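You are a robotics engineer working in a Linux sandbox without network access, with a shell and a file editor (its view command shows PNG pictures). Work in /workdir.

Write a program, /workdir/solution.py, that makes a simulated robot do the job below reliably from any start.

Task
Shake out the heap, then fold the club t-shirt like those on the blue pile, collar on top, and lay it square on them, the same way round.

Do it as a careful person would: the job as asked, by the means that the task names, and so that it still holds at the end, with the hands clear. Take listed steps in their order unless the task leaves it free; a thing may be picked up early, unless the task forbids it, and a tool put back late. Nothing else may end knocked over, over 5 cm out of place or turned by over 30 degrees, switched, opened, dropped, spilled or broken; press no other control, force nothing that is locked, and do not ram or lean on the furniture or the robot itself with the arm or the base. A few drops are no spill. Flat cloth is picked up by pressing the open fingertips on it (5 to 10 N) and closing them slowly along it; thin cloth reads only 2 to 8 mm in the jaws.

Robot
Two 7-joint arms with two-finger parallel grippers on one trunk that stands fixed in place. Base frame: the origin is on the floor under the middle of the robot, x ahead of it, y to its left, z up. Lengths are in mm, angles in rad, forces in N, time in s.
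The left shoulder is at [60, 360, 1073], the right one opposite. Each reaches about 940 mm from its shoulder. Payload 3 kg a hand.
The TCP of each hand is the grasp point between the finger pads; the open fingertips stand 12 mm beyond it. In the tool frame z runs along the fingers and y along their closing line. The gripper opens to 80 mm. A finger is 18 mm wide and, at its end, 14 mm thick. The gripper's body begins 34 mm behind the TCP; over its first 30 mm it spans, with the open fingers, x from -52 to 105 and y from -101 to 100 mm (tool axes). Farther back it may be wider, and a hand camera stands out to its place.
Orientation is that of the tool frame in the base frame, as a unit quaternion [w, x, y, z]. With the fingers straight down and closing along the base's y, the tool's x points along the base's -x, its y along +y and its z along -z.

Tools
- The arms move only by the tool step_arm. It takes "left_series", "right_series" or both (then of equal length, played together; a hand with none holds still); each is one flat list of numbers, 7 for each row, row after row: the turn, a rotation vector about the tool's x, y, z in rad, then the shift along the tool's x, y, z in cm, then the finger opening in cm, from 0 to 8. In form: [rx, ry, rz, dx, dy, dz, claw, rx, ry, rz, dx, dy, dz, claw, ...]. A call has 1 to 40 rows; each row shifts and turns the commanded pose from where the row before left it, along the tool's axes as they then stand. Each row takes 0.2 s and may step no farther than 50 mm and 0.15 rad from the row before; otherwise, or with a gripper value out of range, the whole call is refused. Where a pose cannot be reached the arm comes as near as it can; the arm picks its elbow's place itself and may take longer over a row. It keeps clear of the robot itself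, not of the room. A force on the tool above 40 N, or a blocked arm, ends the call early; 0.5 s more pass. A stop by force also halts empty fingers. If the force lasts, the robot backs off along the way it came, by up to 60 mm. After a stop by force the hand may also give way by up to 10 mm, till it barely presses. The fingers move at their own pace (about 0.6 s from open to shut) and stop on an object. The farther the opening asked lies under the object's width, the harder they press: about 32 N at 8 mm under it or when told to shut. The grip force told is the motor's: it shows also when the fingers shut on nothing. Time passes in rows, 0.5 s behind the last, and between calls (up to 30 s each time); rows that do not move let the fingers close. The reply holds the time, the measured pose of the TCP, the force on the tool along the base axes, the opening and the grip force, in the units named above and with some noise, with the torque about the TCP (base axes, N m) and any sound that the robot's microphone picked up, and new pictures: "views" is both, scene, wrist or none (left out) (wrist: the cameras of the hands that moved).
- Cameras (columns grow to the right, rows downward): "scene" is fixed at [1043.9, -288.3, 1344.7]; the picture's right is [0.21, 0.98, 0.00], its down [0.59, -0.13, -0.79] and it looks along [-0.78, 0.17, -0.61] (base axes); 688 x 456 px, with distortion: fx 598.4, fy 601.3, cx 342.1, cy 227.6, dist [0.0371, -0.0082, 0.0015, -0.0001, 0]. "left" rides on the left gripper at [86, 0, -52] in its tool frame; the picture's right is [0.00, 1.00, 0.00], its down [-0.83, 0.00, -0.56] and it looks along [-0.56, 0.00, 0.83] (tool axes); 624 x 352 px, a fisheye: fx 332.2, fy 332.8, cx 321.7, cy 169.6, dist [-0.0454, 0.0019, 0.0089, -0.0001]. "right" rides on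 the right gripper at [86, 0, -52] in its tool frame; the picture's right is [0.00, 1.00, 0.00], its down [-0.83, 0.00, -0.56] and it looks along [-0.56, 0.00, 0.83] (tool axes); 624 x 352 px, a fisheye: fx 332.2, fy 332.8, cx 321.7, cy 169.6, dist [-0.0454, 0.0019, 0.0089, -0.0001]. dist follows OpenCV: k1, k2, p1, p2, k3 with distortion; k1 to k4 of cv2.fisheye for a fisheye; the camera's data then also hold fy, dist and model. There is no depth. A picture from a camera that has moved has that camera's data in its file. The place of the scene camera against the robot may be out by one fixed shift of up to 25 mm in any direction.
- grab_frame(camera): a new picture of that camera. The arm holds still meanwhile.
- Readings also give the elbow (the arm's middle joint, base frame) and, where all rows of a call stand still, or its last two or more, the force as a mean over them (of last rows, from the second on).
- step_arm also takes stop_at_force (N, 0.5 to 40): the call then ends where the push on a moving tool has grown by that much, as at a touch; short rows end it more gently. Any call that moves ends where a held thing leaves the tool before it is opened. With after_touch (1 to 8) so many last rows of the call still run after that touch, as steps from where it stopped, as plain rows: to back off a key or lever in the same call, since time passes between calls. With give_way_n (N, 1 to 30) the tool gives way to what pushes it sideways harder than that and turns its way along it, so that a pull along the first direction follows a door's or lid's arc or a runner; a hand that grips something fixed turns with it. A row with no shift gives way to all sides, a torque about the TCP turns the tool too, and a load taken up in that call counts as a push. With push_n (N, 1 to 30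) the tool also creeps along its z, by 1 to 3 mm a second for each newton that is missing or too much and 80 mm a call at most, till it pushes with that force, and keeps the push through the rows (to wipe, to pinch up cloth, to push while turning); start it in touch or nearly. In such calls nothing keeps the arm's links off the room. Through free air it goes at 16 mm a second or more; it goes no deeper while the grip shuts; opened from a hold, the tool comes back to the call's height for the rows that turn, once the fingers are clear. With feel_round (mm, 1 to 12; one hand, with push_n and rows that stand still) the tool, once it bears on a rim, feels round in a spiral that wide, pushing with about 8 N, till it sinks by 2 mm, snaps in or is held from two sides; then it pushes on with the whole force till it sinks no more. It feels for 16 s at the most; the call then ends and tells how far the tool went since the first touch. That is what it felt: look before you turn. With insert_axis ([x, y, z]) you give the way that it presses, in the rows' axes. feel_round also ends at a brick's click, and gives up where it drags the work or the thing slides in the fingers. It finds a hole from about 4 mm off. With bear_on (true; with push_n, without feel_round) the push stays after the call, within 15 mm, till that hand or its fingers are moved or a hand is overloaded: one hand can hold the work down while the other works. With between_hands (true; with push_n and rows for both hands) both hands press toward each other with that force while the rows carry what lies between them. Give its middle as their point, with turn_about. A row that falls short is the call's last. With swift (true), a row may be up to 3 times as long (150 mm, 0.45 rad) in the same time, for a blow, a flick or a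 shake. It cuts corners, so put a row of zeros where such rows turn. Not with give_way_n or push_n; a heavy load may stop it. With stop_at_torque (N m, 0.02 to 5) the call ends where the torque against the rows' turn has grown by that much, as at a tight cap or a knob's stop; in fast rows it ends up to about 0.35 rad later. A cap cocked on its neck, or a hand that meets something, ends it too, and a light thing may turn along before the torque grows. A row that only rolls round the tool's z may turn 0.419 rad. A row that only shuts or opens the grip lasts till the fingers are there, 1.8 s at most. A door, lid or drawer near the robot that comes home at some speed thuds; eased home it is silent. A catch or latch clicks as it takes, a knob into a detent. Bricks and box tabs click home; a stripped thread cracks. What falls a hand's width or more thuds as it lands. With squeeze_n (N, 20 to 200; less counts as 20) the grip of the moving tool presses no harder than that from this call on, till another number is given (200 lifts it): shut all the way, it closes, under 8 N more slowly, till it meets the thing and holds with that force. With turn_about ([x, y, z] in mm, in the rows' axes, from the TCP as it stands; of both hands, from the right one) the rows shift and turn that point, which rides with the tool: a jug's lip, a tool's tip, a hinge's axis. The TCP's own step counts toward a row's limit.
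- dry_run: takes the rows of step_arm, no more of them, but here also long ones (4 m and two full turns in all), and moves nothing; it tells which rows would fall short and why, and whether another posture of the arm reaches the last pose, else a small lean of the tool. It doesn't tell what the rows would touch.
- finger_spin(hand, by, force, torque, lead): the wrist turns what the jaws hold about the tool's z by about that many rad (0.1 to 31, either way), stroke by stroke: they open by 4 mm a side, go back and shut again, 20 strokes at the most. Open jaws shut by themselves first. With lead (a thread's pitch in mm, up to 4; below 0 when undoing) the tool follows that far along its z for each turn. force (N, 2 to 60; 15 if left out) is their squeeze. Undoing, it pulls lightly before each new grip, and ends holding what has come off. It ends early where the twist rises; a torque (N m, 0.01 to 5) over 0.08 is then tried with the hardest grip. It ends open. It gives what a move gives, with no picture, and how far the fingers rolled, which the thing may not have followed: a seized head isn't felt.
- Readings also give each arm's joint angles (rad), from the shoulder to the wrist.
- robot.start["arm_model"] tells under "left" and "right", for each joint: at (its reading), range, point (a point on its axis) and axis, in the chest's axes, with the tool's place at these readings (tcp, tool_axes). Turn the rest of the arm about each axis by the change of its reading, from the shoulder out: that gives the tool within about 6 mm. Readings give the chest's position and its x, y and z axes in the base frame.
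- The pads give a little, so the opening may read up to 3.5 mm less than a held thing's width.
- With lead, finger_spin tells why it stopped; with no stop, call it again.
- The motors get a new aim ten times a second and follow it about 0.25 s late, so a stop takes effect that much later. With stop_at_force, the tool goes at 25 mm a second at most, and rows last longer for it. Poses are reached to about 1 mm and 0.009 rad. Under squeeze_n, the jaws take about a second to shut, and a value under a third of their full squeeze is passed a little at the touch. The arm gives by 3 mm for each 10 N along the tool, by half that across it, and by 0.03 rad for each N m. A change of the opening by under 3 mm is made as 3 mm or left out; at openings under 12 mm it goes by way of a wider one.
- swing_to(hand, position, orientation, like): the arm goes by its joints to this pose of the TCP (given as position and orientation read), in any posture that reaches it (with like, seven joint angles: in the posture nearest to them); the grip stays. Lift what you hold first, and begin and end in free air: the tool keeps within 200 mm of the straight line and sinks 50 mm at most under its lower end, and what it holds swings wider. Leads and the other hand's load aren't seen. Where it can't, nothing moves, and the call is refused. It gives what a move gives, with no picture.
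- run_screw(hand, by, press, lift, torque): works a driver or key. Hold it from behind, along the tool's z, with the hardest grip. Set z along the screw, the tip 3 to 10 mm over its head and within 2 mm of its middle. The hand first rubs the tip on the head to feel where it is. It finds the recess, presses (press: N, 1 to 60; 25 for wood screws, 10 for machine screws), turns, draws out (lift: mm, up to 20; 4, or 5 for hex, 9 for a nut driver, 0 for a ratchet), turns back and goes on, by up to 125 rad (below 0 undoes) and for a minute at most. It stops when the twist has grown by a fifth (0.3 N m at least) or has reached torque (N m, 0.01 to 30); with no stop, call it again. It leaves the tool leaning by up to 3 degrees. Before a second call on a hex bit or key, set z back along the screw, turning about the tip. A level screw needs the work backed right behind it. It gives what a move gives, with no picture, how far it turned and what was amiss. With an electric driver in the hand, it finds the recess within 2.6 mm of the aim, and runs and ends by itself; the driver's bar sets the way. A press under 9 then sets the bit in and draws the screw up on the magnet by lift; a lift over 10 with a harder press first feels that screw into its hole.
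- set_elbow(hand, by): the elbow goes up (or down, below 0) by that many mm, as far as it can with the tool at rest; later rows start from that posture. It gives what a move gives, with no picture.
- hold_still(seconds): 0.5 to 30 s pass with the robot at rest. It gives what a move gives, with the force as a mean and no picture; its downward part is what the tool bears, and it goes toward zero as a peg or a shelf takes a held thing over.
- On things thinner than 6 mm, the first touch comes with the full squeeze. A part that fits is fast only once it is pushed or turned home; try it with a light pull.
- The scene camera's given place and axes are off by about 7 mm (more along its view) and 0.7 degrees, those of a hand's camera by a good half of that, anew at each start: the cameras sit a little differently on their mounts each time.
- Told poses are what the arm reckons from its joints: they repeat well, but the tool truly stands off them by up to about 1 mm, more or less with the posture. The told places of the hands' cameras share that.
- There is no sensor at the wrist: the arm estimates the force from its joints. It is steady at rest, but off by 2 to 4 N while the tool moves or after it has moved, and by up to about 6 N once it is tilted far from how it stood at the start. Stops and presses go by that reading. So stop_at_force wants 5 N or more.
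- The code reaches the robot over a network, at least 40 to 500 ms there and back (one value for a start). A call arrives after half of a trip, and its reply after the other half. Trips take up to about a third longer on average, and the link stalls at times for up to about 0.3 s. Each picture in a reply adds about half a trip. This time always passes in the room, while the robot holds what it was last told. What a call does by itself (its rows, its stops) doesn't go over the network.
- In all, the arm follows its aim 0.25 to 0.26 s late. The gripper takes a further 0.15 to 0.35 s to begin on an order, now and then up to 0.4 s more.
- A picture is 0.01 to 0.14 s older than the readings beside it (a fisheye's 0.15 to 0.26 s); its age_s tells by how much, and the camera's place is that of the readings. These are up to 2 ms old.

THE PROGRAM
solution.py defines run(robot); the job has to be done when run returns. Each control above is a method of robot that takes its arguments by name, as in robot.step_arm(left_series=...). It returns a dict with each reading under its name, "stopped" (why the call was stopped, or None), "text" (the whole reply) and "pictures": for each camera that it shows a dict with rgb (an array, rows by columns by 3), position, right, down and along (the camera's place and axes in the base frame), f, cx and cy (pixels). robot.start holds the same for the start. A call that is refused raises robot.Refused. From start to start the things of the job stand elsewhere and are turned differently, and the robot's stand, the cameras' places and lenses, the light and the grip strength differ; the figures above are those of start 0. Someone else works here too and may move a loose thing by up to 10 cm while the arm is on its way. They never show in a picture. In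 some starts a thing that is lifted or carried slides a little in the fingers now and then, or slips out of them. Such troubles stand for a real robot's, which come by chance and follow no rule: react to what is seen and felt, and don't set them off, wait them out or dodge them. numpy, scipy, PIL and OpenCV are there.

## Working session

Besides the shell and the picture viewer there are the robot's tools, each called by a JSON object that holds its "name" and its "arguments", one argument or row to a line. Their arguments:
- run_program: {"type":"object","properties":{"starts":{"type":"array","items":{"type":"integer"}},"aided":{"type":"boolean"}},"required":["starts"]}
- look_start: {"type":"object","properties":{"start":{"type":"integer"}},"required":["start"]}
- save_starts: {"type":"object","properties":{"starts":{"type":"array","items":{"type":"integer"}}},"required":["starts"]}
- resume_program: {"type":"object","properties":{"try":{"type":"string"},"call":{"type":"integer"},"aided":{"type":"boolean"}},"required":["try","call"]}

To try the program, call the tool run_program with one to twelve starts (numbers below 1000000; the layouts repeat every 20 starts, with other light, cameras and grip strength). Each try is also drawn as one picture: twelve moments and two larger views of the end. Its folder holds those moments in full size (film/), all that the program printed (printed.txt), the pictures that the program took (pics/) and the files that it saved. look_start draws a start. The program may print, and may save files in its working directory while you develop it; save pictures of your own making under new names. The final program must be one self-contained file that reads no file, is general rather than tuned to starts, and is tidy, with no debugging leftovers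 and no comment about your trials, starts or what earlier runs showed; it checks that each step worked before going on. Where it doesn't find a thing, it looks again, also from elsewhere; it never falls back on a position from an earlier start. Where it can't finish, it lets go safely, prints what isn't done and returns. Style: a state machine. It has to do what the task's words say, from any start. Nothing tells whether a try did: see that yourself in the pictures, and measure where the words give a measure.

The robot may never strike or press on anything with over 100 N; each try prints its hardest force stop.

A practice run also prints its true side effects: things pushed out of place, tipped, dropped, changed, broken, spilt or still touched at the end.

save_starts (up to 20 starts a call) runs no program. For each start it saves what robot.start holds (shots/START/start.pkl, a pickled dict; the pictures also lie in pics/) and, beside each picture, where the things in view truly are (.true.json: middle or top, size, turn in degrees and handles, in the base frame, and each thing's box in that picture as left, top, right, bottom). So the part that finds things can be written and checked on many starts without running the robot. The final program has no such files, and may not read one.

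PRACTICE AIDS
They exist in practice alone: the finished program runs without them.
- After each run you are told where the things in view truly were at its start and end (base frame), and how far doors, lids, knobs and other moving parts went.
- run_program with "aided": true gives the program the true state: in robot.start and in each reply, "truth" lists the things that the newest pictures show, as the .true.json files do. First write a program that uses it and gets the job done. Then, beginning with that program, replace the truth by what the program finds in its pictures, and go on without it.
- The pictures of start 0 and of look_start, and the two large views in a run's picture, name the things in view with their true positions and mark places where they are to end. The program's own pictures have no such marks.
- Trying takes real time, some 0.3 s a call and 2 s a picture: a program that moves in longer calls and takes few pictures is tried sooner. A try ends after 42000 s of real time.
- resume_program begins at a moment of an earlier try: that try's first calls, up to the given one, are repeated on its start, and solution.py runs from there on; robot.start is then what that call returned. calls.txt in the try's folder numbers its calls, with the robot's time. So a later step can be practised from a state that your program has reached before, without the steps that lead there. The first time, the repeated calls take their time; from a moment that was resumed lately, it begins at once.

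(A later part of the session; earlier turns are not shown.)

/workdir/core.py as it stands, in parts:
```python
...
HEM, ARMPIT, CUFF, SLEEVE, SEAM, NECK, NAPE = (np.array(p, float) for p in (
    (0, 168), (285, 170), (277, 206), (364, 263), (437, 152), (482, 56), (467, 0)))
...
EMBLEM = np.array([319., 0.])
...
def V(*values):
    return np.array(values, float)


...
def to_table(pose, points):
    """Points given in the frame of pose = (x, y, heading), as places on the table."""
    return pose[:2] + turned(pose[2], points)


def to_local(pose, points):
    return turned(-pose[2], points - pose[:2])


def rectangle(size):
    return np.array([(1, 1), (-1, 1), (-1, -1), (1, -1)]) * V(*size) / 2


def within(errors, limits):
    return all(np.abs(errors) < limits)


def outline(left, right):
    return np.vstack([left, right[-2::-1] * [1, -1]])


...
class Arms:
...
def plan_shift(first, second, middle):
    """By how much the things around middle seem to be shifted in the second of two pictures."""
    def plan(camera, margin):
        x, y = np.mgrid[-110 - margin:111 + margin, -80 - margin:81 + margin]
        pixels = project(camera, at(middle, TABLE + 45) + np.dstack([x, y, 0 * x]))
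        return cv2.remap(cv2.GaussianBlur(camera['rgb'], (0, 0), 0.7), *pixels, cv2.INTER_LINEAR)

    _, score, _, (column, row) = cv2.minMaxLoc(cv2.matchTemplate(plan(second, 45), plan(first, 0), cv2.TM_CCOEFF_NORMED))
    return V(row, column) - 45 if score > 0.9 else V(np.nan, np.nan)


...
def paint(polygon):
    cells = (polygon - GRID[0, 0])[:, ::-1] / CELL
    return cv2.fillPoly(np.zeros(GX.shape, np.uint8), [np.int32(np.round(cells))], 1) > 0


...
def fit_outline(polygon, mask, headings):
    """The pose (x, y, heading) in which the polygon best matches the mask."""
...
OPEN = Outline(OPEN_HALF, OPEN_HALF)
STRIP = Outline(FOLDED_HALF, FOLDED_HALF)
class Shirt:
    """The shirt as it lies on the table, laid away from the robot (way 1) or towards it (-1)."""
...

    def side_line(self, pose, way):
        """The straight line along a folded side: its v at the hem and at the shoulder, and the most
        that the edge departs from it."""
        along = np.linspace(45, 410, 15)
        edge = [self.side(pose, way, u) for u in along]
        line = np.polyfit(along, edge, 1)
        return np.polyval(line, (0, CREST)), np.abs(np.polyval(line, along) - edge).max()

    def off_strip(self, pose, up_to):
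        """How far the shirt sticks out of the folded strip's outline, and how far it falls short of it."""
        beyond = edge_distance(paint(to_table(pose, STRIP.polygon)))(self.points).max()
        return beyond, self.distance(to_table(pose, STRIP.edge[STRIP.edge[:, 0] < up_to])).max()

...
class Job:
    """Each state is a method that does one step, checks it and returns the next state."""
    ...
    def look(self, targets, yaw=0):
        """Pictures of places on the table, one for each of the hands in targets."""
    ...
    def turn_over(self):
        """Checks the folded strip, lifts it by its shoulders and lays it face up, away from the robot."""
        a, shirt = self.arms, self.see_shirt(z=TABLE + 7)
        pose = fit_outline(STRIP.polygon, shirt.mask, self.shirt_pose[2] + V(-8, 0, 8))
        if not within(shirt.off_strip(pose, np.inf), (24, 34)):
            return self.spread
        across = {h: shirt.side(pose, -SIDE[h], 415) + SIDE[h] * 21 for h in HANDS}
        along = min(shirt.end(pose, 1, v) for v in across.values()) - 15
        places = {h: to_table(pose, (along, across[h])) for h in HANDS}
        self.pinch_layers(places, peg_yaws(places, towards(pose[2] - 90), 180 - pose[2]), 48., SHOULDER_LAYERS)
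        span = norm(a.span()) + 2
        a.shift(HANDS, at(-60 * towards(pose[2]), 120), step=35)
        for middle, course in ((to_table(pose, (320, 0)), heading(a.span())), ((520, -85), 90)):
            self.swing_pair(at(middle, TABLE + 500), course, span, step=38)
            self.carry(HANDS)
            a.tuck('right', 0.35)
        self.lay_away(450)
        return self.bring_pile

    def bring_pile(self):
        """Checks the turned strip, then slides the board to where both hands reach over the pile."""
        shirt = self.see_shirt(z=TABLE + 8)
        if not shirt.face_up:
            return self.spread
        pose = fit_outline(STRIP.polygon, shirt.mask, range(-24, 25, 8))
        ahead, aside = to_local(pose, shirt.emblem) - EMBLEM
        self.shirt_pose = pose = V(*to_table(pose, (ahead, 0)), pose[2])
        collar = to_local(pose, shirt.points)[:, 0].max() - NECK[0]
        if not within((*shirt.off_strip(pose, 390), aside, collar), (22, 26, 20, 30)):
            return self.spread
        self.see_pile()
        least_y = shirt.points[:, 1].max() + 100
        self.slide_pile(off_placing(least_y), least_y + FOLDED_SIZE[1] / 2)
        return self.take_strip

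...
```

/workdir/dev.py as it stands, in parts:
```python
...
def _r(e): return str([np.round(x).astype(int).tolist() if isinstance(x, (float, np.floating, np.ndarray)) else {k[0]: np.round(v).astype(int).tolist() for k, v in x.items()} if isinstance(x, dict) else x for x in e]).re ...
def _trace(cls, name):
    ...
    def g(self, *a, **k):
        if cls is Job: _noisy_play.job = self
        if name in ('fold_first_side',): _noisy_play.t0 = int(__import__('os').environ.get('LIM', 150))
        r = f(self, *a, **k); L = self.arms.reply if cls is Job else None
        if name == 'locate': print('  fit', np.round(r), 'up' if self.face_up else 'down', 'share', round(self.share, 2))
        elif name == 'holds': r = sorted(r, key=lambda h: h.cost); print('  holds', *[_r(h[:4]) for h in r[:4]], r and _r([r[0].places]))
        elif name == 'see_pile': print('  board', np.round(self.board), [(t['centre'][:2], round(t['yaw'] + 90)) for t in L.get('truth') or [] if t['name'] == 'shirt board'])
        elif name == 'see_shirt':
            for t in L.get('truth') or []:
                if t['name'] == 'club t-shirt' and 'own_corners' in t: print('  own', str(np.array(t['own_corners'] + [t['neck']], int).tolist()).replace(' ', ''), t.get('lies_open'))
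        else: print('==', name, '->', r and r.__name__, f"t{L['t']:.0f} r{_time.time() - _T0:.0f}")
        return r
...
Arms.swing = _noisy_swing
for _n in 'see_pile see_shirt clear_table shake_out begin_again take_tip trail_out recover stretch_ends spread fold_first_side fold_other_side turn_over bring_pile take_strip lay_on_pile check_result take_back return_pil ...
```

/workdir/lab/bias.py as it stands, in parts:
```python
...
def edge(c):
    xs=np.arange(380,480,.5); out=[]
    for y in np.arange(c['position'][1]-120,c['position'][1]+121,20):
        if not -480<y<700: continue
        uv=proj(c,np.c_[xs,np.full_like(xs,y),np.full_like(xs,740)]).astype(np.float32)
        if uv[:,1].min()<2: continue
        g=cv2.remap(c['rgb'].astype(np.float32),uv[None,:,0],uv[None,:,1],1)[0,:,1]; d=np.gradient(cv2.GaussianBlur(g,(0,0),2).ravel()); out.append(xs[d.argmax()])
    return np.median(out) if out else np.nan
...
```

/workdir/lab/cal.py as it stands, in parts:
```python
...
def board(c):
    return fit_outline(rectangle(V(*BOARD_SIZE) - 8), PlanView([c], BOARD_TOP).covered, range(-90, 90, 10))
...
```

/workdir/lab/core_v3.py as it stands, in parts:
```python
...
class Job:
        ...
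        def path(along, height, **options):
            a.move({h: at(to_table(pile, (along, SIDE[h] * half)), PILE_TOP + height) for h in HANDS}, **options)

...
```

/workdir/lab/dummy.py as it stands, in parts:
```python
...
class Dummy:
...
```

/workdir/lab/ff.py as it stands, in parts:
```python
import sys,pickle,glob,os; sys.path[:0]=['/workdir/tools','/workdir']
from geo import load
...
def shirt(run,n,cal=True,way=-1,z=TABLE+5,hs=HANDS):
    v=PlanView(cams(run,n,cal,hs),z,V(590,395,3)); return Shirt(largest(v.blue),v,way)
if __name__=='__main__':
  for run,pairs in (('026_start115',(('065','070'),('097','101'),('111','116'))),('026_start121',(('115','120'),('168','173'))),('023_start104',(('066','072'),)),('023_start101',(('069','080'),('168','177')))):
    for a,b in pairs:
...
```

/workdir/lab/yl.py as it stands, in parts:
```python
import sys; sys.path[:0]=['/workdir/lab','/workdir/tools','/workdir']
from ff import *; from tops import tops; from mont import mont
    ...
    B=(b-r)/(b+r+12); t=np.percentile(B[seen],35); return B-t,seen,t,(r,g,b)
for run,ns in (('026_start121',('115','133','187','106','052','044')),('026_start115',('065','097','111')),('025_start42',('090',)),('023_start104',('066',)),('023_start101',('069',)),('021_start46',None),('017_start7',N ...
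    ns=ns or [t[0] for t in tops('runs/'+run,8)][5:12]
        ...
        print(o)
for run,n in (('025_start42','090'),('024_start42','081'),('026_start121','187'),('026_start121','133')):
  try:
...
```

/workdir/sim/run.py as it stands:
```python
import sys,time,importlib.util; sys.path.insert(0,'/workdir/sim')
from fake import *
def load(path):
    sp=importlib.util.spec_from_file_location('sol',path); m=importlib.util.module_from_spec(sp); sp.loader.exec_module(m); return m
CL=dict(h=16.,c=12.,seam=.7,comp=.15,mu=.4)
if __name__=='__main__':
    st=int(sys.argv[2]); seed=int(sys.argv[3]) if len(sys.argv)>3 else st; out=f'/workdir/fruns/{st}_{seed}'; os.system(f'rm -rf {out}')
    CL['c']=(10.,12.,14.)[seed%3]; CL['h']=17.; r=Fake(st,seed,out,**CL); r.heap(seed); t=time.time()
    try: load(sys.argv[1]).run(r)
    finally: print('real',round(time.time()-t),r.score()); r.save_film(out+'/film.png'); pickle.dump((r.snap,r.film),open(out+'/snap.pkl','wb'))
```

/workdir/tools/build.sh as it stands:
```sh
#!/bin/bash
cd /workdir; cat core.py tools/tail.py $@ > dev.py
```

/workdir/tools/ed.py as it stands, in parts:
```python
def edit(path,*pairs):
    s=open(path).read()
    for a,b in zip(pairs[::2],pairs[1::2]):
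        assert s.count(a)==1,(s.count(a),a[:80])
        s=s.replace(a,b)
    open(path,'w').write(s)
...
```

```bash
cd /workdir; cat > /tmp/e.py <<'E'
import sys; sys.path.insert(0,'tools')
from ed import *
edit('core.py',
'''    _, score, _, (column, row) = cv2.minMaxLoc(cv2.matchTemplate(plan(second, 45), plan(first, 0), cv2.TM_CCOEFF_NORMED))
''','''    scores = cv2.matchTemplate(plan(second, 45), plan(first, 0), cv2.TM_CCOEFF_NORMED)
    _, score, _, (column, row) = cv2.minMaxLoc(scores)
''',
"    def side_line(self, pose, way):","    def side_line(self, pose, way, start=45):",
"np.linspace(45, 410, 15)","np.linspace(start, 410, 20)",
'''        if not within((*shirt.off_strip(pose, 390), aside, collar), (22, 26, 20, 30)):
''','''        (left, right), crooked = zip(*(shirt.side_line(pose, way, 100) for way in (1, -1)))
        if not within((*crooked, *(left - right - (192, 198)), aside, collar + 10), (14, 14, 30, 24, 22, 17)):
''',
'''    def off_strip(self, pose, up_to):''','''    def off_strip(self, pose):''',
"STRIP.edge[STRIP.edge[:, 0] < up_to]","STRIP.edge",
"shirt.off_strip(pose, np.inf)","shirt.off_strip(pose)")
edit('tools/tail.py',"'see_pile see_shirt clear_table","'calibrate see_pile see_shirt clear_table",
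"        else: print('==', name, '->', r and r.__name__,","        else: print('==', name, *([_r([self.camera_error])] if name == 'calibrate' else []), '->', r and r.__name__,")
E
python3 /tmp/e.py; awk 'length>120 {print FILENAME": "FNR}' core.py; cat > lab/t.py <<'E'
import sys; sys.path[:0]=['/workdir/lab','/workdir/tools','/workdir']
from ff import *
for run,n in (('025_start42','090'),('024_start42','089'),('026_start121','187'),('026_start121','133')):
  for cal in (1,):
   try:
    shirt_=s=shirt(run,n,cal,1,748); pose=fit_outline(STRIP.polygon,s.mask,range(-24,25,8)); p0=pose
    ahead, aside = to_local(pose, s.emblem) - EMBLEM
    pose = V(*to_table(pose, (ahead, 0)), pose[2])
    (left, right), crooked = zip(*(s.side_line(pose, way, 100) for way in (1, -1)))
    print(run,n,cal,p0.round(),round(ahead),np.round(crooked),(left-right).round(),round(aside),round(to_local(pose,s.points)[:,0].max()-NECK[0]))
   except Exception as e: print(run,n,repr(e)[:50])
E
python3 lab/t.py; tools/build.sh; (timeout 560 python3 sim/run.py dev.py 1 1 > /tmp/s1.txt 2>&1 &  timeout 560 python3 sim/run.py dev.py 9 2 > /tmp/s2.txt 2>&1; wait); grep -v "^ #\|swing" /tmp/s1.txt | cut -c1-150; grep -v "^ #\|swing" /tmp/s2.txt | cut -c1-150
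```

```text
025_start42 090 1 [353. -87.  -1.] 15 [8. 4.] [214. 210.] 3 -10
024_start42 089 1 [359. -98.   0.] 16 [8. 2.] [196. 216.] 0 -15
026_start121 187 1 [ 350. -103.    2.] 11 [2. 3.] [201. 191.] 0 -11
026_start121 133 1 [ 328. -123.    4.] 36 [22.  2.] [199. 213.] -1 -31
== calibrate [{l:[3,-5,0],r:[1,8,0]}] -> find_pile t22 r2
  board [653. 128.  26.] [([654.0, 132.0], 26)]
  board [579. 392.   8.] [([575.0, 395.0], 8)]
== clear_table -> shake_out t45 r6
  own [[503,-224,753],[548,-126,741],[690,-245,746],[676,-250,741],[673,-238,804]] None
  own [[608,74,760],[728,96,741],[621,-80,750],[553,-175,741],[632,-301,749]] None
== shake_out -> take_tip t74 r18
== take_tip -> trail_out t81 r20
== trail_out -> stretch_ends t94 r28
  own [[583,89,741],[791,220,839],[692,-58,742],[637,-102,741],[665,-187,748]] None
== stretch_ends -> take_tip t96 r30
== take_tip -> trail_out t106 r35
== trail_out -> stretch_ends t118 r43
  own [[648,-147,773],[662,-102,741],[624,-250,760],[779,-404,787],[741,-429,775]] None
== stretch_ends -> take_tip t122 r46
== take_tip -> trail_out t131 r51
== trail_out -> stretch_ends t144 r59
  own [[754,110,741],[804,218,827],[485,46,763],[668,-155,774],[538,-95,784]] None
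== stretch_ends -> take_tip t146 r61
== take_tip -> trail_out t156 r65
== trail_out -> stretch_ends t173 r75
  own [[593,-157,755],[583,-63,741],[644,-168,750],[809,-397,845],[700,-390,756]] None
== stretch_ends -> spread t196 r94
  own [[644,-10,741],[801,102,744],[496,-40,741],[837,-292,762],[630,-282,751]] None
  fit [939.  61. 228.] up share 0.55
  check lies_open False [23, 163, 27, 3, 7, 12, 138] (22, 28, 20, 22, 35, 45, 40)
  holds [156,sleeve,True,left] [156,shoulder,False,left] [191,sleeve,False,left] [201,shoulder,True,left] [{l:[815,108],r:[519,-54]}]
== spread -> spread t226 r110
  own [[711,250,741],[799,102,745],[931,-234,741],[522,-38,756],[645,-226,748]] None
  fit [876. 200. 241.] down share 0.7
  holds [173,shoulder,False,left] [218,shoulder,True,left] [229,sleeve,True,left] [238,shoulder,False,left] [{l:[717,224],r:[552,-83]}]
== spread -> spread t255 r124
  own [[455,68,741],[683,40,779],[817,-287,741],[394,-266,719],[549,-363,741]] None
  fit [591. 107. 264.] down share 0.75
  holds [164,sleeve,True,left] [167,shoulder,False,left] [197,hem,True,right] [197,hem,True,left] [{l:[695,29],r:[788,-278]}]
== spread -> spread t283 r143
  own [[840,63,763],[816,-184,748],[542,-272,741],[497,110,748],[387,-90,720]] None
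  fit [842. -90. 180.] down share 0.78
  holds [157,sleeve,True,right] [164,shoulder,False,right] [174,shoulder,True,right] [227,sleeve,False,right] [{r:[797,-192],l:[477,-258]}]
== spread -> spread t321 r166
  own [[590,-289,747],[770,-189,782],[774,108,749],[531,41,778],[711,186,747]] None
  fit [ 745. -285.   90.] up share 0.69
  check lies_open False [106, 104, 29, 38, 11, 37, 0] (22, 28, 20, 22, 35, 45, 40)
  holds [55,shoulder,False,right] [111,sleeve,True,right] [111,sleeve,False,right] [135,shoulder,True,right] [{r:[606,-269],l:[618,122]}]
== spread -> spread t351 r183
  own [[429,-306,744],[637,-235,788],[766,105,741],[379,25,669],[485,154,742]] None
  fit [ 534. -290.   95.] up share 0.68
  check lies_open False [24, 41, 50, 15, -8, -3, 5] (22, 28, 20, 22, 35, 45, 40)
  holds [78,sleeve,True,right] [129,shoulder,False,right] [139,shoulder,True,right] [148,sleeve,False,right] [{r:[655,-214],l:[741,93]}]
== spread -> spread t383 r200
  own [[706,-346,745],[847,-257,787],[849,23,747],[480,-80,773],[624,99,755]] None
  fit [ 839. -322.  117.] up share 0.71
  check lies_open False [78, 66, 10, 30, 18, 34, 27] (22, 28, 20, 22, 35, 45, 40)
  holds [85,shoulder,False,right] [158,sleeve,True,right] [158,sleeve,False,right] [165,shoulder,True,right] [{r:[709,-321],l:[518,-14]}]
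== spread -> spread t411 r217
  own [[424,-312,744],[674,-296,759],[832,37,741],[397,31,725],[567,135,743]] None
  fit [ 542. -318.   86.] up share 0.77
  check lies_open False [18, 35, 44, 9, 1, 5, -4] (22, 28, 20, 22, 35, 45, 40)
  holds [64,sleeve,True,right] [106,shoulder,False,right] [116,shoulder,True,right] [122,shoulder,False,right] [{r:[678,-273],l:[807,30]}]
== spread -> spread t444 r233
  own [[603,-348,743],[816,-246,757],[869,66,741],[441,-37,772],[596,137,748]] None
  fit [ 770. -317.  113.] up share 0.78
  check lies_open False [70, 62, 9, 22, 17, 16, 23] (22, 28, 20, 22, 35, 45, 40)
  holds [73,shoulder,False,right] [153,shoulder,True,right] [156,shoulder,False,right] [161,sleeve,True,right] [{r:[612,-324],l:[485,9]}]
== spread -> spread t471 r248
  own [[423,-306,744],[691,-270,752],[819,67,741],[393,35,723],[552,144,741]] None
  fit [ 613. -335.   99.] up share 0.76
  check lies_open False [70, 63, 9, 2, 35, 3, 9] (22, 28, 20, 22, 35, 45, 40)
  holds [95,sleeve,True,right] [124,shoulder,False,right] [134,shoulder,False,right] [144,shoulder,True,right] [{r:[687,-248],l:[791,57]}]
== spread -> spread t504 r264
  own [[647,-327,745],[843,-253,756],[855,16,741],[469,-47,772],[621,131,759]] None
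  fit [ 826. -296.  123.] up share 0.71
  check lies_open False [88, 77, 12, 30, 19, 0, 33] (22, 28, 20, 22, 35, 45, 40)
  holds [93,shoulder,False,right] [173,shoulder,True,right] [176,shoulder,False,right] [186,shoulder,True,right] [{r:[652,-303],l:[476,-24]}]
== spread -> spread t533 r284
  own [[413,-270,732],[663,-293,751],[869,-4,749],[431,33,765],[624,146,743]] None
  fit [ 567. -336.   84.] up share 0.75
  check lies_open False [61, 62, 3, 1, 14, 15, -6] (22, 28, 20, 22, 35, 45, 40)
  holds [116,shoulder,False,right] [132,shoulder,False,right] [142,shoulder,True,right] [180,sleeve,True,right] [{r:[442,-254],l:[501,79]}]
== spread -> spread t568 r307
  own [[416,-311,742],[661,-292,766],[817,40,741],[419,26,723],[558,156,749]] None
  fit [ 543. -322.   89.] up share 0.79
  check lies_open False [32, 35, 9, 1, 7, 13, -1] (22, 28, 20, 22, 35, 45, 40)
  holds [70,sleeve,True,right] [101,shoulder,False,right] [110,shoulder,False,right] [120,shoulder,True,right] [{r:[662,-270],l:[788,34]}]
== spread -> spread t601 r326
  own [[660,-310,744],[814,-259,762],[866,101,741],[382,-42,711],[583,139,749]] None
  fit [ 721. -326.  106.] up share 0.75
  check lies_open False [42, 55, 4, 3, 12, 22, 16] (22, 28, 20, 22, 35, 45, 40)
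  holds [114,shoulder,False,right] [124,shoulder,True,right] [125,shoulder,False,right] [197,sleeve,True,right] [{r:[811,-253],l:[739,115]}]
== spread -> spread t628 r345
  own [[636,-359,762],[485,-289,760],[527,68,745],[805,-27,742],[569,114,747]] None
  fit [ 481. -342.   80.] down share 0.69
  holds [25,shoulder,False,right] [55,sleeve,True,right] [55,sleeve,False,right] [105,shoulder,True,right] [{r:[629,-341],l:[693,45]}]
== spread -> spread t658 r362
  own [[411,-295,657],[573,-234,759],[646,137,741],[485,21,512],[419,135,710]] None
  fit [ 463. -274.  101.] down share 0.44
  holds [89,shoulder,False,right] [102,sleeve,True,right] [102,sleeve,False,right] [169,shoulder,True,right] [{r:[571,-209],l:[526,148]}]
== spread -> begin_again t670 r366
== begin_again -> take_tip t670 r366
== take_tip -> trail_out t678 r369
== trail_out -> stretch_ends t696 r384
  own [[845,-390,758],[844,-336,742],[578,-78,751],[593,-231,745],[621,-81,750]] None
== stretch_ends -> take_tip t699 r387
== take_tip -> trail_out t708 r393
Not done: the shirt could not be folded in time
  board [649. 144.  24.] [([647.0, 140.0], 25)]
  check return_pile True [0, 1, 0] (1.6, 1.6, 2)
== return_pile -> None t739 r409
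real 409 {'t': 739, 'awake': 476, 'lo': [-167.0, -350.0], 'hi': [-201.0, -188.0], 'z': [-54.0, 20.0], 'neck': [-158.0, -102.0], 'board': [-6.0, 8.0, -
== calibrate [{l:[-5,3,0],r:[3,-1,0]}] -> find_pile t20 r2
  board [648. 132. -25.] [([648.0, 132.0], -24)]
  board [643. 332.  28.] [([644.0, 332.0], 28)]
  board [623. 392.  10.] [([623.0, 393.0], 11)]
== clear_table -> shake_out t50 r6
  own [[569,-306,746],[696,-162,745],[658,-94,741],[527,-130,741],[554,-171,772]] None
== shake_out -> shake_out t56 r8
  own [[569,-306,746],[696,-162,745],[659,-94,741],[527,-130,741],[553,-170,772]] None
  own [[592,-293,741],[559,-172,745],[611,-166,759],[484,-183,749],[535,-262,760]] None
== shake_out -> take_tip t83 r24
== take_tip -> trail_out t89 r26
== trail_out -> stretch_ends t101 r35
  own [[716,-122,747],[666,-181,741],[530,-85,741],[784,219,838],[681,68,779]] None
== stretch_ends -> take_tip t103 r37
== take_tip -> trail_out t112 r41
== trail_out -> stretch_ends t128 r50
  own [[806,-215,741],[794,-412,825],[582,-198,747],[724,-143,777],[530,-81,753]] None
== stretch_ends -> take_tip t131 r52
== take_tip -> trail_out t140 r56
== trail_out -> stretch_ends t152 r63
  own [[660,-86,743],[636,-153,743],[623,54,745],[866,97,757],[778,203,824]] None
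== stretch_ends -> spread t171 r76
  own [[816,-255,744],[856,-320,750],[581,-80,741],[799,15,741],[751,107,777]] None
  fit [ 953. -319.  110.] down share 0.43
  holds [84,sleeve,True,right] [117,shoulder,False,right] [127,shoulder,True,right] [154,sleeve,False,right] [{r:[769,-307],l:[605,-71]}]
== spread -> spread t202 r90
  own [[750,-273,757],[871,-262,741],[886,70,781],[513,-102,755],[660,102,757]] None
  fit [ 921. -258.  126.] up share 0.65
  check lies_open False [131, 113, 44, 68, 1, 44, 36] (22, 28, 20, 22, 35, 45, 40)
  holds [61,shoulder,False,right] [125,sleeve,True,right] [125,sleeve,False,right] [141,shoulder,True,right] [{r:[770,-309],l:[560,-7]}]
== spread -> spread t228 r101
  own [[482,-266,741],[615,-289,741],[724,-13,785],[404,37,688],[551,126,755]] None
  fit [ 470. -332.   83.] up share 0.63
  check lies_open False [6, 49, 29, 4, 21, -5, -7] (22, 28, 20, 22, 35, 45, 40)
  holds [96,sleeve,True,right] [103,shoulder,False,right] [113,shoulder,True,right] [166,sleeve,False,right] [{r:[624,-288],l:[726,6]}]
== spread -> spread t258 r115
  own [[623,-225,741],[808,-238,741],[891,129,741],[471,27,749],[675,176,748]] None
  fit [ 771. -247.   99.] up share 0.66
  check lies_open False [92, 58, 59, 51, 1, 47, 9] (22, 28, 20, 22, 35, 45, 40)
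  holds [75,shoulder,False,right] [124,sleeve,True,right] [124,sleeve,False,right] [155,shoulder,True,right] [{r:[623,-230],l:[571,124]}]
== spread -> spread t283 r129
  own [[451,-288,741],[608,-326,745],[667,4,778],[418,2,637],[492,107,743]] None
  fit [ 447. -307.   83.] up share 0.58
  check lies_open False [3, 3, 68, 28, -7, 11, -7] (22, 28, 20, 22, 35, 45, 40)
  holds [73,sleeve,True,right] [94,shoulder,False,right] [104,shoulder,True,right] [143,sleeve,False,right] [{r:[600,-309],l:[680,30]}]
== spread -> spread t312 r141
  own [[548,-249,762],[839,-247,741],[847,85,776],[436,52,754],[652,195,757]] None
  fit [ 690. -255.   93.] up share 0.79
  check lies_open False [24, 2, 34, 32, -2, 19, 3] (22, 28, 20, 22, 35, 45, 40)
  holds [76,shoulder,False,right] [103,hem,True,left] [103,hem,True,right] [112,sleeve,True,right] [{r:[550,-240],l:[550,129]}]
== spread -> spread t338 r154
  own [[427,-308,764],[728,-315,757],[739,10,779],[453,-10,757],[550,137,756]] None
  fit [ 562. -317.   91.] up share 0.78
  check lies_open False [3, 1, 32, 36, 0, 11, 1] (22, 28, 20, 22, 35, 45, 40)
  holds [65,sleeve,True,right] [98,hem,True,left] [98,hem,True,right] [99,shoulder,False,right] [{r:[715,-300],l:[749,38]}]
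== spread -> spread t366 r169
  own [[540,-245,759],[841,-243,741],[840,90,776],[429,60,742],[645,198,744]] None
  fit [ 689. -290.   95.] up share 0.8
  check lies_open False [15, 44, 8, 4, 37, 11, 5] (22, 28, 20, 22, 35, 45, 40)
  holds [80,shoulder,False,right] [99,shoulder,False,right] [109,shoulder,True,right] [144,sleeve,True,right] [{r:[545,-235],l:[519,107]}]
== spread -> spread t393 r183
  own [[406,-296,748],[709,-311,761],[726,1,758],[394,34,660],[554,148,748]] None
  fit [ 547. -306.   89.] up share 0.76
  check lies_open False [3, 2, 32, 36, 0, 13, -1] (22, 28, 20, 22, 35, 45, 40)
  holds [73,sleeve,True,right] [100,shoulder,False,right] [105,hem,True,left] [105,hem,True,right] [{r:[697,-294],l:[745,16]}]
== spread -> spread t423 r196
  own [[556,-240,761],[855,-223,756],[818,41,763],[443,67,764],[660,192,750]] None
  fit [ 712. -239.   97.] up share 0.76
  check lies_open False [13, 4, 60, 65, -10, 13, 7] (22, 28, 20, 22, 35, 45, 40)
  holds [93,shoulder,False,right] [95,hem,True,left] [95,hem,True,right] [113,sleeve,True,right] [{r:[574,-226],l:[543,121]}]
   !! arms close call 115 t=440.2 row 12 14
== spread -> spread t457 r216
  own [[824,106,768],[800,-187,751],[574,-193,741],[599,195,762],[485,-16,765]] None
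  fit [967. -67. 170.] down share 0.68
  holds [147,shoulder,False,right] [157,shoulder,True,right] [161,sleeve,True,right] [231,sleeve,False,right] [{r:[840,-168],l:[526,-130]}]
== spread -> spread t495 r237
  own [[679,-263,787],[403,-214,741],[422,-17,741],[771,-14,763],[556,109,765]] None
  fit [ 528. -371.   88.] down share 0.65
  holds [100,shoulder,False,right] [162,sleeve,True,right] [162,sleeve,False,right] [180,shoulder,True,right] [{r:[685,-272],l:[686,44]}]
== spread -> spread t524 r255
  own [[413,-359,666],[575,-233,743],[697,-65,784],[387,-67,584],[484,37,757]] None
  fit [ 445. -428.   88.] up share 0.52
  check lies_open False [75, 98, 31, 0, 13, -5, -2] (22, 28, 20, 22, 35, 45, 40)
  holds [126,sleeve,True,right] [158,shoulder,False,right] [168,shoulder,True,right] [196,sleeve,False,right] [{r:[605,-295],l:[691,-77]}]
== spread -> begin_again t535 r260
== begin_again -> take_tip t535 r260
== take_tip -> trail_out t543 r262
== trail_out -> stretch_ends t556 r273
  own [[845,-391,762],[743,-318,746],[623,-113,743],[702,-233,747],[568,-173,760]] None
== stretch_ends -> take_tip t559 r277
Trying again: the cloth is not in the fingers
== recover -> clear_table t569 r283
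== clear_table -> spread t569 r283
Not done: the shirt was not found
   !! lamp 30 t=592.2 [628. 535. 830.]
  board [601. 152. -21.] [([601.0, 153.0], -20)]
  board [644. 131. -25.] [([644.0, 132.0], -24)]
  check return_pile True [0, 0, 0] (1.6, 1.6, 2)
== return_pile -> None t614 r290
real 290 {'t': 614, 'awake': 356, 'lo': [-25.0, -534.0], 'hi': [113.0, -490.0], 'z': [-794.0, -706.0], 'neck': [204.0, -533.0], 'board': [-5.0, -1.0, 
```

```bash
cd /workdir; cat lab/vk.py | head -70; echo ------; cat lab/replay.py | head -60
```

```text
import sys,types; sys.path[:0]=['/workdir','/workdir/lab']
import core as m, numpy as np
from dummy import Dummy
V=m.V
def fake(pose,up):
    mask=m.paint(m.to_table(pose,m.STRIP.polygon))&m.ON_TABLE; y=m.paint(m.to_table(pose,m.rectangle((30,100))+m.EMBLEM))&up
    return m.Shirt(mask,types.SimpleNamespace(yellow=y))
for board in [(648,260,-9),(605,250,0),(640,270,-16),(566,250,0),(660,260,5)]:
    r=Dummy(); j=m.Job(r); a=j.arms; j.board=V(*board); j.shirt_pose=V(558,-390,90)
    S=[fake(V(558,-390,90),False),fake(V(330,-110,2),True)]
    def see(**k): j.look({'left':(630,30),'right':(630,-230)}); j.shirt=S.pop(0); r.log.clear(); return j.shirt
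    j.see_shirt=see; j.see_pile=lambda: j.look({'left':board[:2],'right':(600,-190)}); j.slide_pile=lambda *a: None
    row=a.row; L=[]
    def row2(h,p,R): row(h,p,R); L.append((h,p.round(),np.degrees(np.arccos(-R[2,2].clip(-1,1))).round()))
    a.row=row2
    s=j.turn_over(); a.play()
    if board[0]==648: print(s.__name__,*r.log,a.yaw, np.round(r.H['right'].q,1), np.round(r.H['left'].q,1))
    s=j.bring_pile(); r.log.clear(); L.clear(); j.take_strip(); j.lay_on_pile(); a.play()
    print(board,s.__name__,*r.log, 'q', np.round(r.H['right'].q,1), np.round(r.H['left'].q,1),'lean',max(x[2] for x in L))
    if board[0]==648:
        for h in m.HANDS: print(h,*[f'{x[1].astype(int).tolist()}{x[2]:.0f}'.replace(' ','') for x in L if x[0]==h][::3])
------
"""runs the program on the dummy arms with the look pictures of a real try"""
import sys,glob,os; sys.path[:0]=['/workdir','/workdir/lab','/workdir/tools']
import dev as m, numpy as np, geo
from dummy import Dummy
run=sys.argv[1]; P=[]
for n in sorted({os.path.basename(f)[:3] for f in glob.glob(f'/workdir/runs/{run}/pics/???_*.png')}):
    C={h:geo.load(f) for h in m.HANDS for f in glob.glob(f'/workdir/runs/{run}/pics/{n}_{h}.png')}
    if any(abs(c['position'][2]-1280)<12 and abs(c['along'][2]+.92)<.02 for c in C.values()) and not os.path.exists(f'/workdir/runs/{run}/pics/{n}_scene.png'): P.append((n,C))
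class R(Dummy):
    def step_arm(s,views=None,**kw):
        r=Dummy.step_arm(s,**kw)
        if views and P: n,r['pictures']=P.pop(0); print('      pic',n)
        if 'SHORT' in s.log[-1] or 'Y-' in s.log[-1] or 'LOW' in s.log[-1]: print('      ',s.log[-1])
        return r
m.run(R())
```

```bash
cd /workdir; cat > lab/vk2.py <<'E'
import sys,types; sys.path[:0]=['/workdir','/workdir/lab']
import core as m, numpy as np
from dummy import Dummy
V=m.V
def fake(pose,poly,up,way=-1):
    mask=m.paint(m.to_table(pose,poly))&m.ON_TABLE; y=m.paint(m.to_table(pose,m.rectangle((30,100))+m.EMBLEM))&up
    return m.Shirt(mask,types.SimpleNamespace(yellow=y),way)
narrow=m.STRIP.polygon*(1,.93)
for SY in (-160.,m.STRIP_Y):
  m.STRIP_Y=SY
  for x,ang in ((547,89),(535,87)):
    r=Dummy(); j=m.Job(r); a=j.arms; j.board=V(600,290,0); y=SY-232
    S=[fake(V(590,-322,90),m.OPEN.polygon,True),fake(V(x,y,ang),m.outline(m.FOLDED_HALF,m.OPEN_HALF),False),fake(V(x+8,y,90),m.STRIP.polygon,False),fake(V(350,-100,1),narrow,True,1)]
    def see(**k): j.look({'left':(630,30),'right':(630,-230)}); j.shirt=S.pop(0); return j.shirt
    j.see_shirt=see; j.see_pile=lambda: j.look({'left':j.board[:2],'right':(600,-190)}); j.slide_pile=lambda *a: None
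    pin=j.pinch
    def pinch(places,*k,**kw): print('   pinch',{h:p.round() for h,p in places.items()}); pin(places,*k,**kw)
    j.pinch=pinch
    s=j.spread
    while s.__name__!='check_result':
        r.log.clear(); n=s.__name__; s=s(); print(SY,n,'->',s.__name__,*r.log)
E
python3 lab/vk2.py 2>&1 | cut -c1-260; cat lab/dummy.py
```

```text
Traceback (most recent call last):
  File "/workdir/lab/vk2.py", line 21, in <module>
    r.log.clear(); n=s.__name__; s=s(); print(SY,n,'->',s.__name__,*r.log)
                                   ~^^
  File "/workdir/core.py", line 1077, in spread
    shirt = self.see_shirt()
  File "/workdir/lab/vk2.py", line 14, in see
    def see(**k): j.look({'left':(630,30),'right':(630,-230)}); j.shirt=S.pop(0); return j.shirt
                  ~~~~~~^^^^^^^^^^^^^^^^^^^^^^^^^^^^^^^^^^^^^^
  File "/workdir/core.py", line 732, in look
    return [{**pictures[h], 'position': pictures[h]['position'] - self.camera_error[h]} for h in targets]
            ^^^^^^^^^^^^^^^^^^^^^^^^^^^^^^^^^^^^^^^^^^^^^^^^^^^^^^^^^^^^^^^^^^^^^^^^^^^
TypeError: 'NoneType' object is not a mapping
"""kinematics only robot: every shut hand holds"""
import sys,pickle; sys.path[:0]=['/workdir/sim','/workdir']
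from kin import *; import numpy as np
from scipy.spatial.transform import Rotation as Rot
import fake
class Dummy:
    Refused=fake.Refused
    def __init__(s):
        d=pickle.load(open('/workdir/shots/0/start.pkl','rb')); s.H={}; s.t=0; s.log=[]
        for h in ARMS:
            a=s.H[h]=fake.Hand(); a.q=np.array(d[h+'_joint angles']); a.cmd=(np.array(d[h+'_position']),np.diag([-1.,1,-1])); a.got=a.cmd; a.g=80
        s.start=s.reply()
    plan=fake.Fake.plan
    def reply(s):
        r={'stopped':None,'text':'','t':s.t,'pictures':{'left':None,'right':None}}
        for h,a in s.H.items(): q=Rot.from_matrix(a.got[1]).as_quat(); r.update({h+'_position':a.got[0].tolist(),h+'_orientation':q[[3,0,1,2]].tolist(),h+'_finger_gap':max(a.g,3.5),h+'_joint angles':a.q.tolist()})
        return r
    def step_arm(s,**kw):
        P=s.plan(kw); n=len(next(iter(P.values()))); cl=[]; ep=0; ymin=0; low=1e9
        for k in range(n):
            for h in P:
                a=s.H[h]; a.got,a.g,a.q,_,e,er=P[h][k][:6]; a.cmd=a.got; ep=max(ep,e+100*er); b=ARMS[h].balls(a.q); ymin=min(ymin,(b[:,1]-b[:,3]).min())
                p,R=a.got; low=min(low,*((p+R@c)[2] for c in([0,100,-34],[0,-100,-34],[105,0,-34],[-52,0,-34])))
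            cl.append(clearance(s.H['left'].q,s.H['right'].q))
        s.t+=n*.2+.6; s.log.append(f'[n{n} cl{min(cl):.0f}@{np.argmin(cl)}'+(f' SHORT{ep:.0f}' if ep>4 else '')+(f' Y{ymin:.0f}' if ymin<-530 else '')+(f' LOW{low:.0f}' if low<765 else '')+']'); return s.reply()
    def swing_to(s,hand,position,orientation,like):
        a=s.H[hand]; w,x,y,z=orientation; R=Rot.from_quat([x,y,z,w]).as_matrix(); p=np.array(position); a.q,e,_=ARMS[hand].ik(np.array(like),p,R,80); a.cmd=a.got=(p,R); return s.reply()
```

```bash
cd /workdir; sed -i "s/'pictures':{'left':None,'right':None}/'pictures':{'left':{'position':[0,0,0]},'right':{'position':[0,0,0]}}/; s/max(a.g,3.5)/max(a.g,6)/" lab/dummy.py; python3 lab/vk2.py 2>&1 | cut -c1-260
```

```text
-160.0 spread -> fold_first_side [n6 cl40@5]
   pinch {'right': array([ 688., -308.]), 'left': array([709., 114.])}
-160.0 fold_first_side -> fold_other_side [n17 cl54@0] [n30 cl203@0 LOW762]
   pinch {'right': array([ 699., -378.]), 'left': array([778., -26.])}
-160.0 fold_other_side -> turn_over [n17 cl40@16 LOW762] [n17 cl48@0 LOW758] [n10 cl135@8]
   pinch {'left': array([643.,  65.]), 'right': array([469.,  65.])}
-160.0 turn_over -> bring_pile [n18 cl40@17] [n32 cl27@23 LOW742] [n14 cl34@10 Y-539] [n13 cl22@9 Y-536] [n22 cl22@14 LOW762]
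-160.0 bring_pile -> take_strip [n21 cl24@2 LOW762] [n7 cl77@0]
   pinch {'left': array([591., -19.]), 'right': array([ 593., -173.])}
-160.0 take_strip -> lay_on_pile [n20 cl24@18 LOW756]
-160.0 lay_on_pile -> check_result [n12 cl21@8] [n11 cl22@7] [n16 cl21@4]
-160.0 spread -> fold_first_side [n6 cl40@5]
   pinch {'right': array([ 688., -308.]), 'left': array([709., 114.])}
-160.0 fold_first_side -> fold_other_side [n17 cl54@0] [n30 cl203@0 LOW762]
   pinch {'right': array([ 687., -384.]), 'left': array([774., -31.])}
-160.0 fold_other_side -> turn_over [n17 cl40@16 LOW762] [n17 cl49@0 LOW758] [n9 cl137@7]
   pinch {'left': array([631.,  65.]), 'right': array([457.,  65.])}
-160.0 turn_over -> bring_pile [n18 cl40@17] [n32 cl27@23 LOW742] [n14 cl35@13 Y-548] [n12 cl22@8 Y-541] [n22 cl22@14 LOW762]
-160.0 bring_pile -> take_strip [n21 cl24@2 LOW762] [n7 cl77@0]
   pinch {'left': array([591., -19.]), 'right': array([ 593., -173.])}
-160.0 take_strip -> lay_on_pile [n20 cl24@18 LOW756]
-160.0 lay_on_pile -> check_result [n12 cl21@8] [n11 cl22@7] [n16 cl21@4]
-135.0 spread -> fold_first_side [n6 cl40@5]
   pinch {'right': array([ 688., -308.]), 'left': array([709., 114.])}
-135.0 fold_first_side -> fold_other_side [n17 cl54@0] [n29 cl203@0 LOW762]
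   pinch {'right': array([ 699., -354.]), 'left': array([786.,  -6.])}
-135.0 fold_other_side -> turn_over [n17 cl40@16 LOW762] [n18 cl48@0 LOW758] [n11 cl131@7]
   pinch {'left': array([643.,  89.]), 'right': array([469.,  89.])}
-135.0 turn_over -> bring_pile [n18 cl40@17] [n32 cl28@23 LOW740] [n14 cl35@13] [n12 cl22@11] [n22 cl22@14 LOW762]
-135.0 bring_pile -> take_strip [n21 cl24@2 LOW762] [n7 cl77@0]
   pinch {'left': array([591., -19.]), 'right': array([ 593., -173.])}
-135.0 take_strip -> lay_on_pile [n20 cl24@18 LOW756]
-135.0 lay_on_pile -> check_result [n12 cl21@8] [n11 cl22@7] [n16 cl21@4]
-135.0 spread -> fold_first_side [n6 cl40@5]
   pinch {'right': array([ 688., -308.]), 'left': array([709., 114.])}
-135.0 fold_first_side -> fold_other_side [n17 cl54@0] [n29 cl203@0 LOW762]
   pinch {'right': array([ 687., -360.]), 'left': array([782., -12.])}
-135.0 fold_other_side -> turn_over [n17 cl40@16 LOW762] [n18 cl48@0 LOW758] [n11 cl133@8]
   pinch {'left': array([631.,  89.]), 'right': array([457.,  89.])}
-135.0 turn_over -> bring_pile [n18 cl40@17] [n32 cl28@23 LOW740] [n14 cl35@13 Y-531] [n12 cl22@11 Y-534] [n22 cl22@14 LOW762]
-135.0 bring_pile -> take_strip [n21 cl24@2 LOW762] [n7 cl77@0]
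   pinch {'left': array([591., -19.]), 'right': array([ 593., -173.])}
-135.0 take_strip -> lay_on_pile [n20 cl24@18 LOW756]
-135.0 lay_on_pile -> check_result [n12 cl21@8] [n11 cl22@7] [n16 cl21@4]
```

```bash
cd /workdir; tools/build.sh; cp dev.py solution.py; python3 -c "import solution"; cp core.py lab/core_v14.py
```

```text
(no output)
```

{"name": "run_program", "arguments": {
  "starts": [129,138]
}}

```text
start 129: the program ran to its end; ended at 740 s after 160 calls; force stops 0; side effects: none; picture: runs/028_start129/film.png
truly, at the start (base frame, mm): club t-shirt middle [639.0, -200.0, 775.0], its own corners (two of the hem, then the upper outer ends) [[558.0, -196.0, 742.0], [634.0, -177.0, 741.0], [655.0, -298.0, 741.0], [578.0, -127.0, 743.0]], the middle of its top edge [730.0, -253.0, 741.0], 17% lying open; parts box middle [461.0, -677.0, 972.0], turned -177.0 degrees; folded club t-shirt middle [651.0, 132.0, 786.0], turned -113.0 degrees; parts box middle [689.0, -678.0, 1002.0], turned -179.0 degrees; parts box middle [685.0, -681.0, 1050.0], turned -178.0 degrees; parts box middle [682.0, -684.0, 967.0], turned -180.0 degrees; folded club t-shirt middle [650.0, 140.0, 765.0], turned -116.0 degrees; shirt board middle [649.0, 134.0, 747.0], turned -115.0 degrees
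truly, at the end (base frame, mm): club t-shirt middle [572.0, -107.0, 748.0], its own corners (two of the hem, then the upper outer ends) [[726.0, -339.0, 742.0], [464.0, -332.0, 758.0], [557.0, 6.0, 755.0], [784.0, -8.0, 749.0]], the middle of its top edge [525.0, 43.0, 753.0], 63% lying open
,l:[492,-208]}]
 #138 pinch n16 659+3.6 l[490,-207,776]e3 g3.4 q0.4,-0.4,0.8 r[782,-374,774]e3 g4.5 q-0.0,0.1,0.8 
 #139 hang n14 663+1.6 l[480,108,1276]e1 g3.2 q0.5,0.1,1.6 r[479,-217,1275]e1 g4.5 q0.0,-0.0,1.6 
 #140 hang n8 666+0.9 l[480,134,1276]e1 g3.2 q0.5,0.1,1.6 r[479,-243,1276]e1 g4.5 q-0.0,-0.0,1.6 
 #141 shake n9 668+0.8 l[478,134,1277]e2 g3.2 q0.5,0.1,1.6 r[477,-242,1275]e4 g4.5 q-0.0,-0.0,1.6 
 #142 put_down n23 674+0.8 l[829,133,764]e3 g3.2 q0.2,-0.6,0.5 r[788,-241,766]e3 g4.5 q-0.1,-0.0,0.2 
== spread -> spread t674 r12864
 #143 look n19 679+1.5 l[538,31,1213]e2 g79.9 q0.4,0.0,1.7 r[538,-230,1213]e1 g79.7 q0.1,0.1,1.6 
  fit [ 708. -308.  104.] up share 0.8
  check lies_open False [8, 83, 5, 5, 2, 20, 14] (22, 28, 20, 22, 35, 45, 40)
  holds [84,shoulder,False,right] [94,shoulder,True,right] [129,shoulder,False,right] [200,hem,True,left] [{r:[845,-234],l:[749,132]}]
 #144 pinch n17 689+6.9 l[746,132,773]e3 g3.1 q0.3,-0.3,0.8 r[846,-231,776]e3 g4.9 q0.1,-0.1,0.7 
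 #145 hang n10 692+0.8 l[680,75,1195]e1 g3.1 q0.5,-0.2,1.6 r[680,-293,1194]e2 g4.9 q0.0,-0.0,1.4 
 #146 hang n5 694+1.0 l[680,90,1195]e1 g3.1 q0.5,-0.2,1.6 r[680,-308,1195]e2 g5.0 q0.0,0.0,1.4 
 #147 shake n9 697+1.1 l[679,90,1196]e1 g3.1 q0.5,-0.2,1.6 r[679,-308,1196]e3 g5.0 q0.0,0.0,1.5 
 #148 put_down n24 703+0.9 l[468,89,766]e3 g2.9 q0.6,-0.3,0.8 r[471,-308,763]e3 g5.0 q0.1,0.0,0.7 
== spread -> spread t703 r13288
Not done: the shirt could not be folded in time
 #149 lay_down n8 706+1.6 l[441,90,950]e2 g40.0 q0.8,0.1,1.1 r[443,-309,949]e2 g40.0 q0.1,0.1,1.1 
 #150 push n31 713+1.1 l[641,479,829]e4 g40.0 q0.3,0.4,0.7 r[400,-369,1119]e2 g40.0 q-0.0,0.0,1.2 
 #151 push n2 718+4.3 l[626,569,830]e1 g40.0 q0.2,0.4,0.8 
 #152 push n15 722+0.9 l[698,287,830]e2 g40.0 q0.4,0.2,0.9 
 #153 look n13 726+1.2 l[532,147,1215]e5 g79.9 q0.6,0.1,1.6 r[508,-189,1212]e2 g79.9 q0.2,0.1,1.6 
  swing left [-0.2  -0.02  0.58  1.69  0.08  1.65  0.38]
 #155 look n5 730+1.6 l[489,0,1212]e1 g79.9 q0.7,0.0,1.6 r[508,-300,1212]e2 g79.9 q0.1,0.0,1.6 
  swing left [0.39 0.11 0.29 1.55 0.09 1.64 0.67]
 #157 look n2 733+1.0 l[490,0,1212]e0 g79.9 q0.3,0.1,1.6 r[508,-300,1212]e2 g79.9 q0.1,0.0,1.6 
 #158 look n2 735+1.1 l[490,0,1213]e0 g79.9 q0.3,0.1,1.6 r[508,-300,1212]e2 g79.9 q0.1,0.0,1.6 
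 #159 look n3 738+2.0 l[562,-1,1213]e1 g79.9 q0.3,0.0,1.7 r[508,-299,1212]e2 g79.9 q0.1,0.0,1.6 
 #160 look n4 740+1.3 l[489,98,1212]e1 g79.9 q0.2,0.1,1.6 r[508,-201,1212]e2 g79.9 q0.2,0.1,1.6 
Not done: the pile was not found

start 138: the program ran to its end; ended at 745 s after 160 calls; force stops 0; side effects: none; picture: runs/028_start138/film.png
truly, at the start (base frame, mm): club t-shirt middle [621.0, -220.0, 775.0], its own corners (two of the hem, then the upper outer ends) [[702.0, -225.0, 742.0], [626.0, -243.0, 741.0], [604.0, -122.0, 741.0], [682.0, -293.0, 743.0]], the middle of its top edge [530.0, -167.0, 741.0], 17% lying open; parts box middle [458.0, -678.0, 1120.0], turned 178.0 degrees; parts box middle [462.0, -685.0, 1060.0], turned -174.0 degrees; parts box middle [452.0, -683.0, 1012.0], turned -177.0 degrees; parts box middle [461.0, -677.0, 972.0], turned -177.0 degrees; folded club t-shirt middle [648.0, 224.0, 786.0], turned -76.0 degrees; parts box middle [685.0, -681.0, 1050.0], turned -178.0 degrees; parts box middle [689.0, -678.0, 1002.0], turned -179.0 degrees; folded club t-shirt middle [647.0, 234.0, 765.0], turned -79.0 degrees; parts box middle [682.0, -683.0, 967.0], turned -180.0 degrees; shirt board middle [645.0, 225.0, 747.0], turned -77.0 degrees
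truly, at the end (base frame, mm): club t-shirt middle [600.0, -202.0, 764.0], its own corners (two of the hem, then the upper outer ends) [[611.0, -111.0, 741.0], [554.0, -105.0, 742.0], [623.0, -271.0, 741.0], [668.0, -91.0, 772.0]], the middle of its top edge [612.0, -236.0, 768.0], 21% lying open; folded club t-shirt middle [638.0, 226.0, 786.0], turned -83.0 degrees
08  0.26  1.76  0.06  1.64  0.23]
  check bring_pile True [3, 2, 24, -5, 15, -5] (14, 14, 30, 24, 22, 17)
 #140 look n9 652+0.8 l[514,395,1211]e3 g80.0 q-0.2,-0.0,1.6 r[509,-190,1212]e1 g80.0 q0.3,0.1,1.6 
  swing left [-0.33 -0.21  0.23  1.9   0.03  1.63 -0.11]
  board [609. 396.  13.] []
 #142 push n21 659+0.8 l[629,469,830]e2 g80.0 q0.2,0.5,0.7 r[400,-369,1119]e1 g80.0 q0.1,0.0,1.2 
 #143 push n2 663+4.0 l[607,558,831]e2 g80.0 q0.1,0.5,0.7 
 #144 push n11 666+0.7 l[668,410,830]e1 g80.0 q0.2,0.4,0.8 
 #145 look n15 670+0.6 l[528,252,1212]e2 g80.0 q0.4,0.1,1.6 r[510,-189,1212]e1 g80.0 q0.3,0.1,1.6 
  board [620. 261.  -4.] []
== bring_pile -> take_strip t670 r12954
 #146 pinch n19 680+6.2 l[614,-4,774]e3 g7.8 q0.5,-0.4,0.5 r[610,-169,774]e2 g7.1 q0.3,-0.1,0.4 
== take_strip -> lay_on_pile t680 r13130
 #147 lay_on_pi n12 683+0.8 l[764,-8,1084]e2 g7.8 q0.6,-0.3,1.0 r[759,-176,1085]e1 g7.1 q0.3,-0.1,1.3 
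 #148 lay_on_pi n10 686+0.8 l[754,328,1085]e1 g7.8 q0.5,-0.3,1.3 r[742,160,1086]e2 g6.8 q0.3,-0.3,0.8 
 #149 put_down n16 690+0.8 l[545,343,826]e2 g8.1 q0.5,-0.3,0.9 r[533,173,826]e2 g6.5 q0.6,0.0,0.8 
== lay_on_pile -> check_result t690 r13360
 #150 look n22 695+1.1 l[528,261,1212]e1 g80.0 q0.8,0.2,1.6 r[509,-190,1212]e0 g79.7 q0.3,0.1,1.6 
  swing left [-0.18 -0.14  0.35  1.82  0.08  1.64  0.15]
  check check_result False [8, 28, -8, 9, 3] (21, 21, 22, 22, 12)
== check_result -> take_back t697 r13453
 #152 pinch n23 704+2.3 l[400,450,1121]e1 g80.0 q0.0,0.0,1.2 r[562,231,836]e2 g0.0 q0.4,-0.4,1.1 
 #153 pinch n10 713+6.7 r[625,191,836]e1 g3.1 q0.4,-0.4,1.0 
 #154 take_back n27 719+0.7 r[609,-309,791]e2 g3.1 q0.2,-0.2,0.5 
 #155 look n12 722+1.1 l[529,260,1213]e1 g80.0 q0.3,0.1,1.6 r[508,-189,1213]e2 g80.0 q0.3,0.1,1.6 
  board [622. 261.  -4.] []
== take_back -> clear_table t722 r13859
Not done: the shirt could not be folded in time
 #156 lay_down n3 724+1.7 l[529,260,1303]e1 g40.0 q0.3,0.1,1.9 r[508,-190,1303]e1 g40.0 q0.3,0.1,1.9 
 #157 push n27 731+0.7 l[400,450,1121]e1 g40.0 q0.0,0.0,1.2 r[459,196,831]e2 g40.0 q0.4,-1.0,0.7 
 #158 look n15 735+1.4 l[550,260,1213]e1 g80.0 q0.3,0.1,1.6 r[509,-190,1213]e1 g80.0 q0.4,0.1,1.6 
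  board [637. 260.  -1.] []
 #159 push n26 741+1.0 l[552,375,830]e1 g80.0 q0.2,0.6,0.5 r[400,-369,1121]e1 g80.0 q0.1,0.1,1.3 
 #160 look n16 745+0.6 l[548,223,1213]e1 g80.0 q0.4,0.1,1.6 r[509,-190,1214]e1 g80.0 q0.4,0.1,1.6 
  board [637. 227.   6.] []
  check return_pile True [0, 0, 1] (1.6, 1.6, 2)
== return_pile -> None t745 r13923
```

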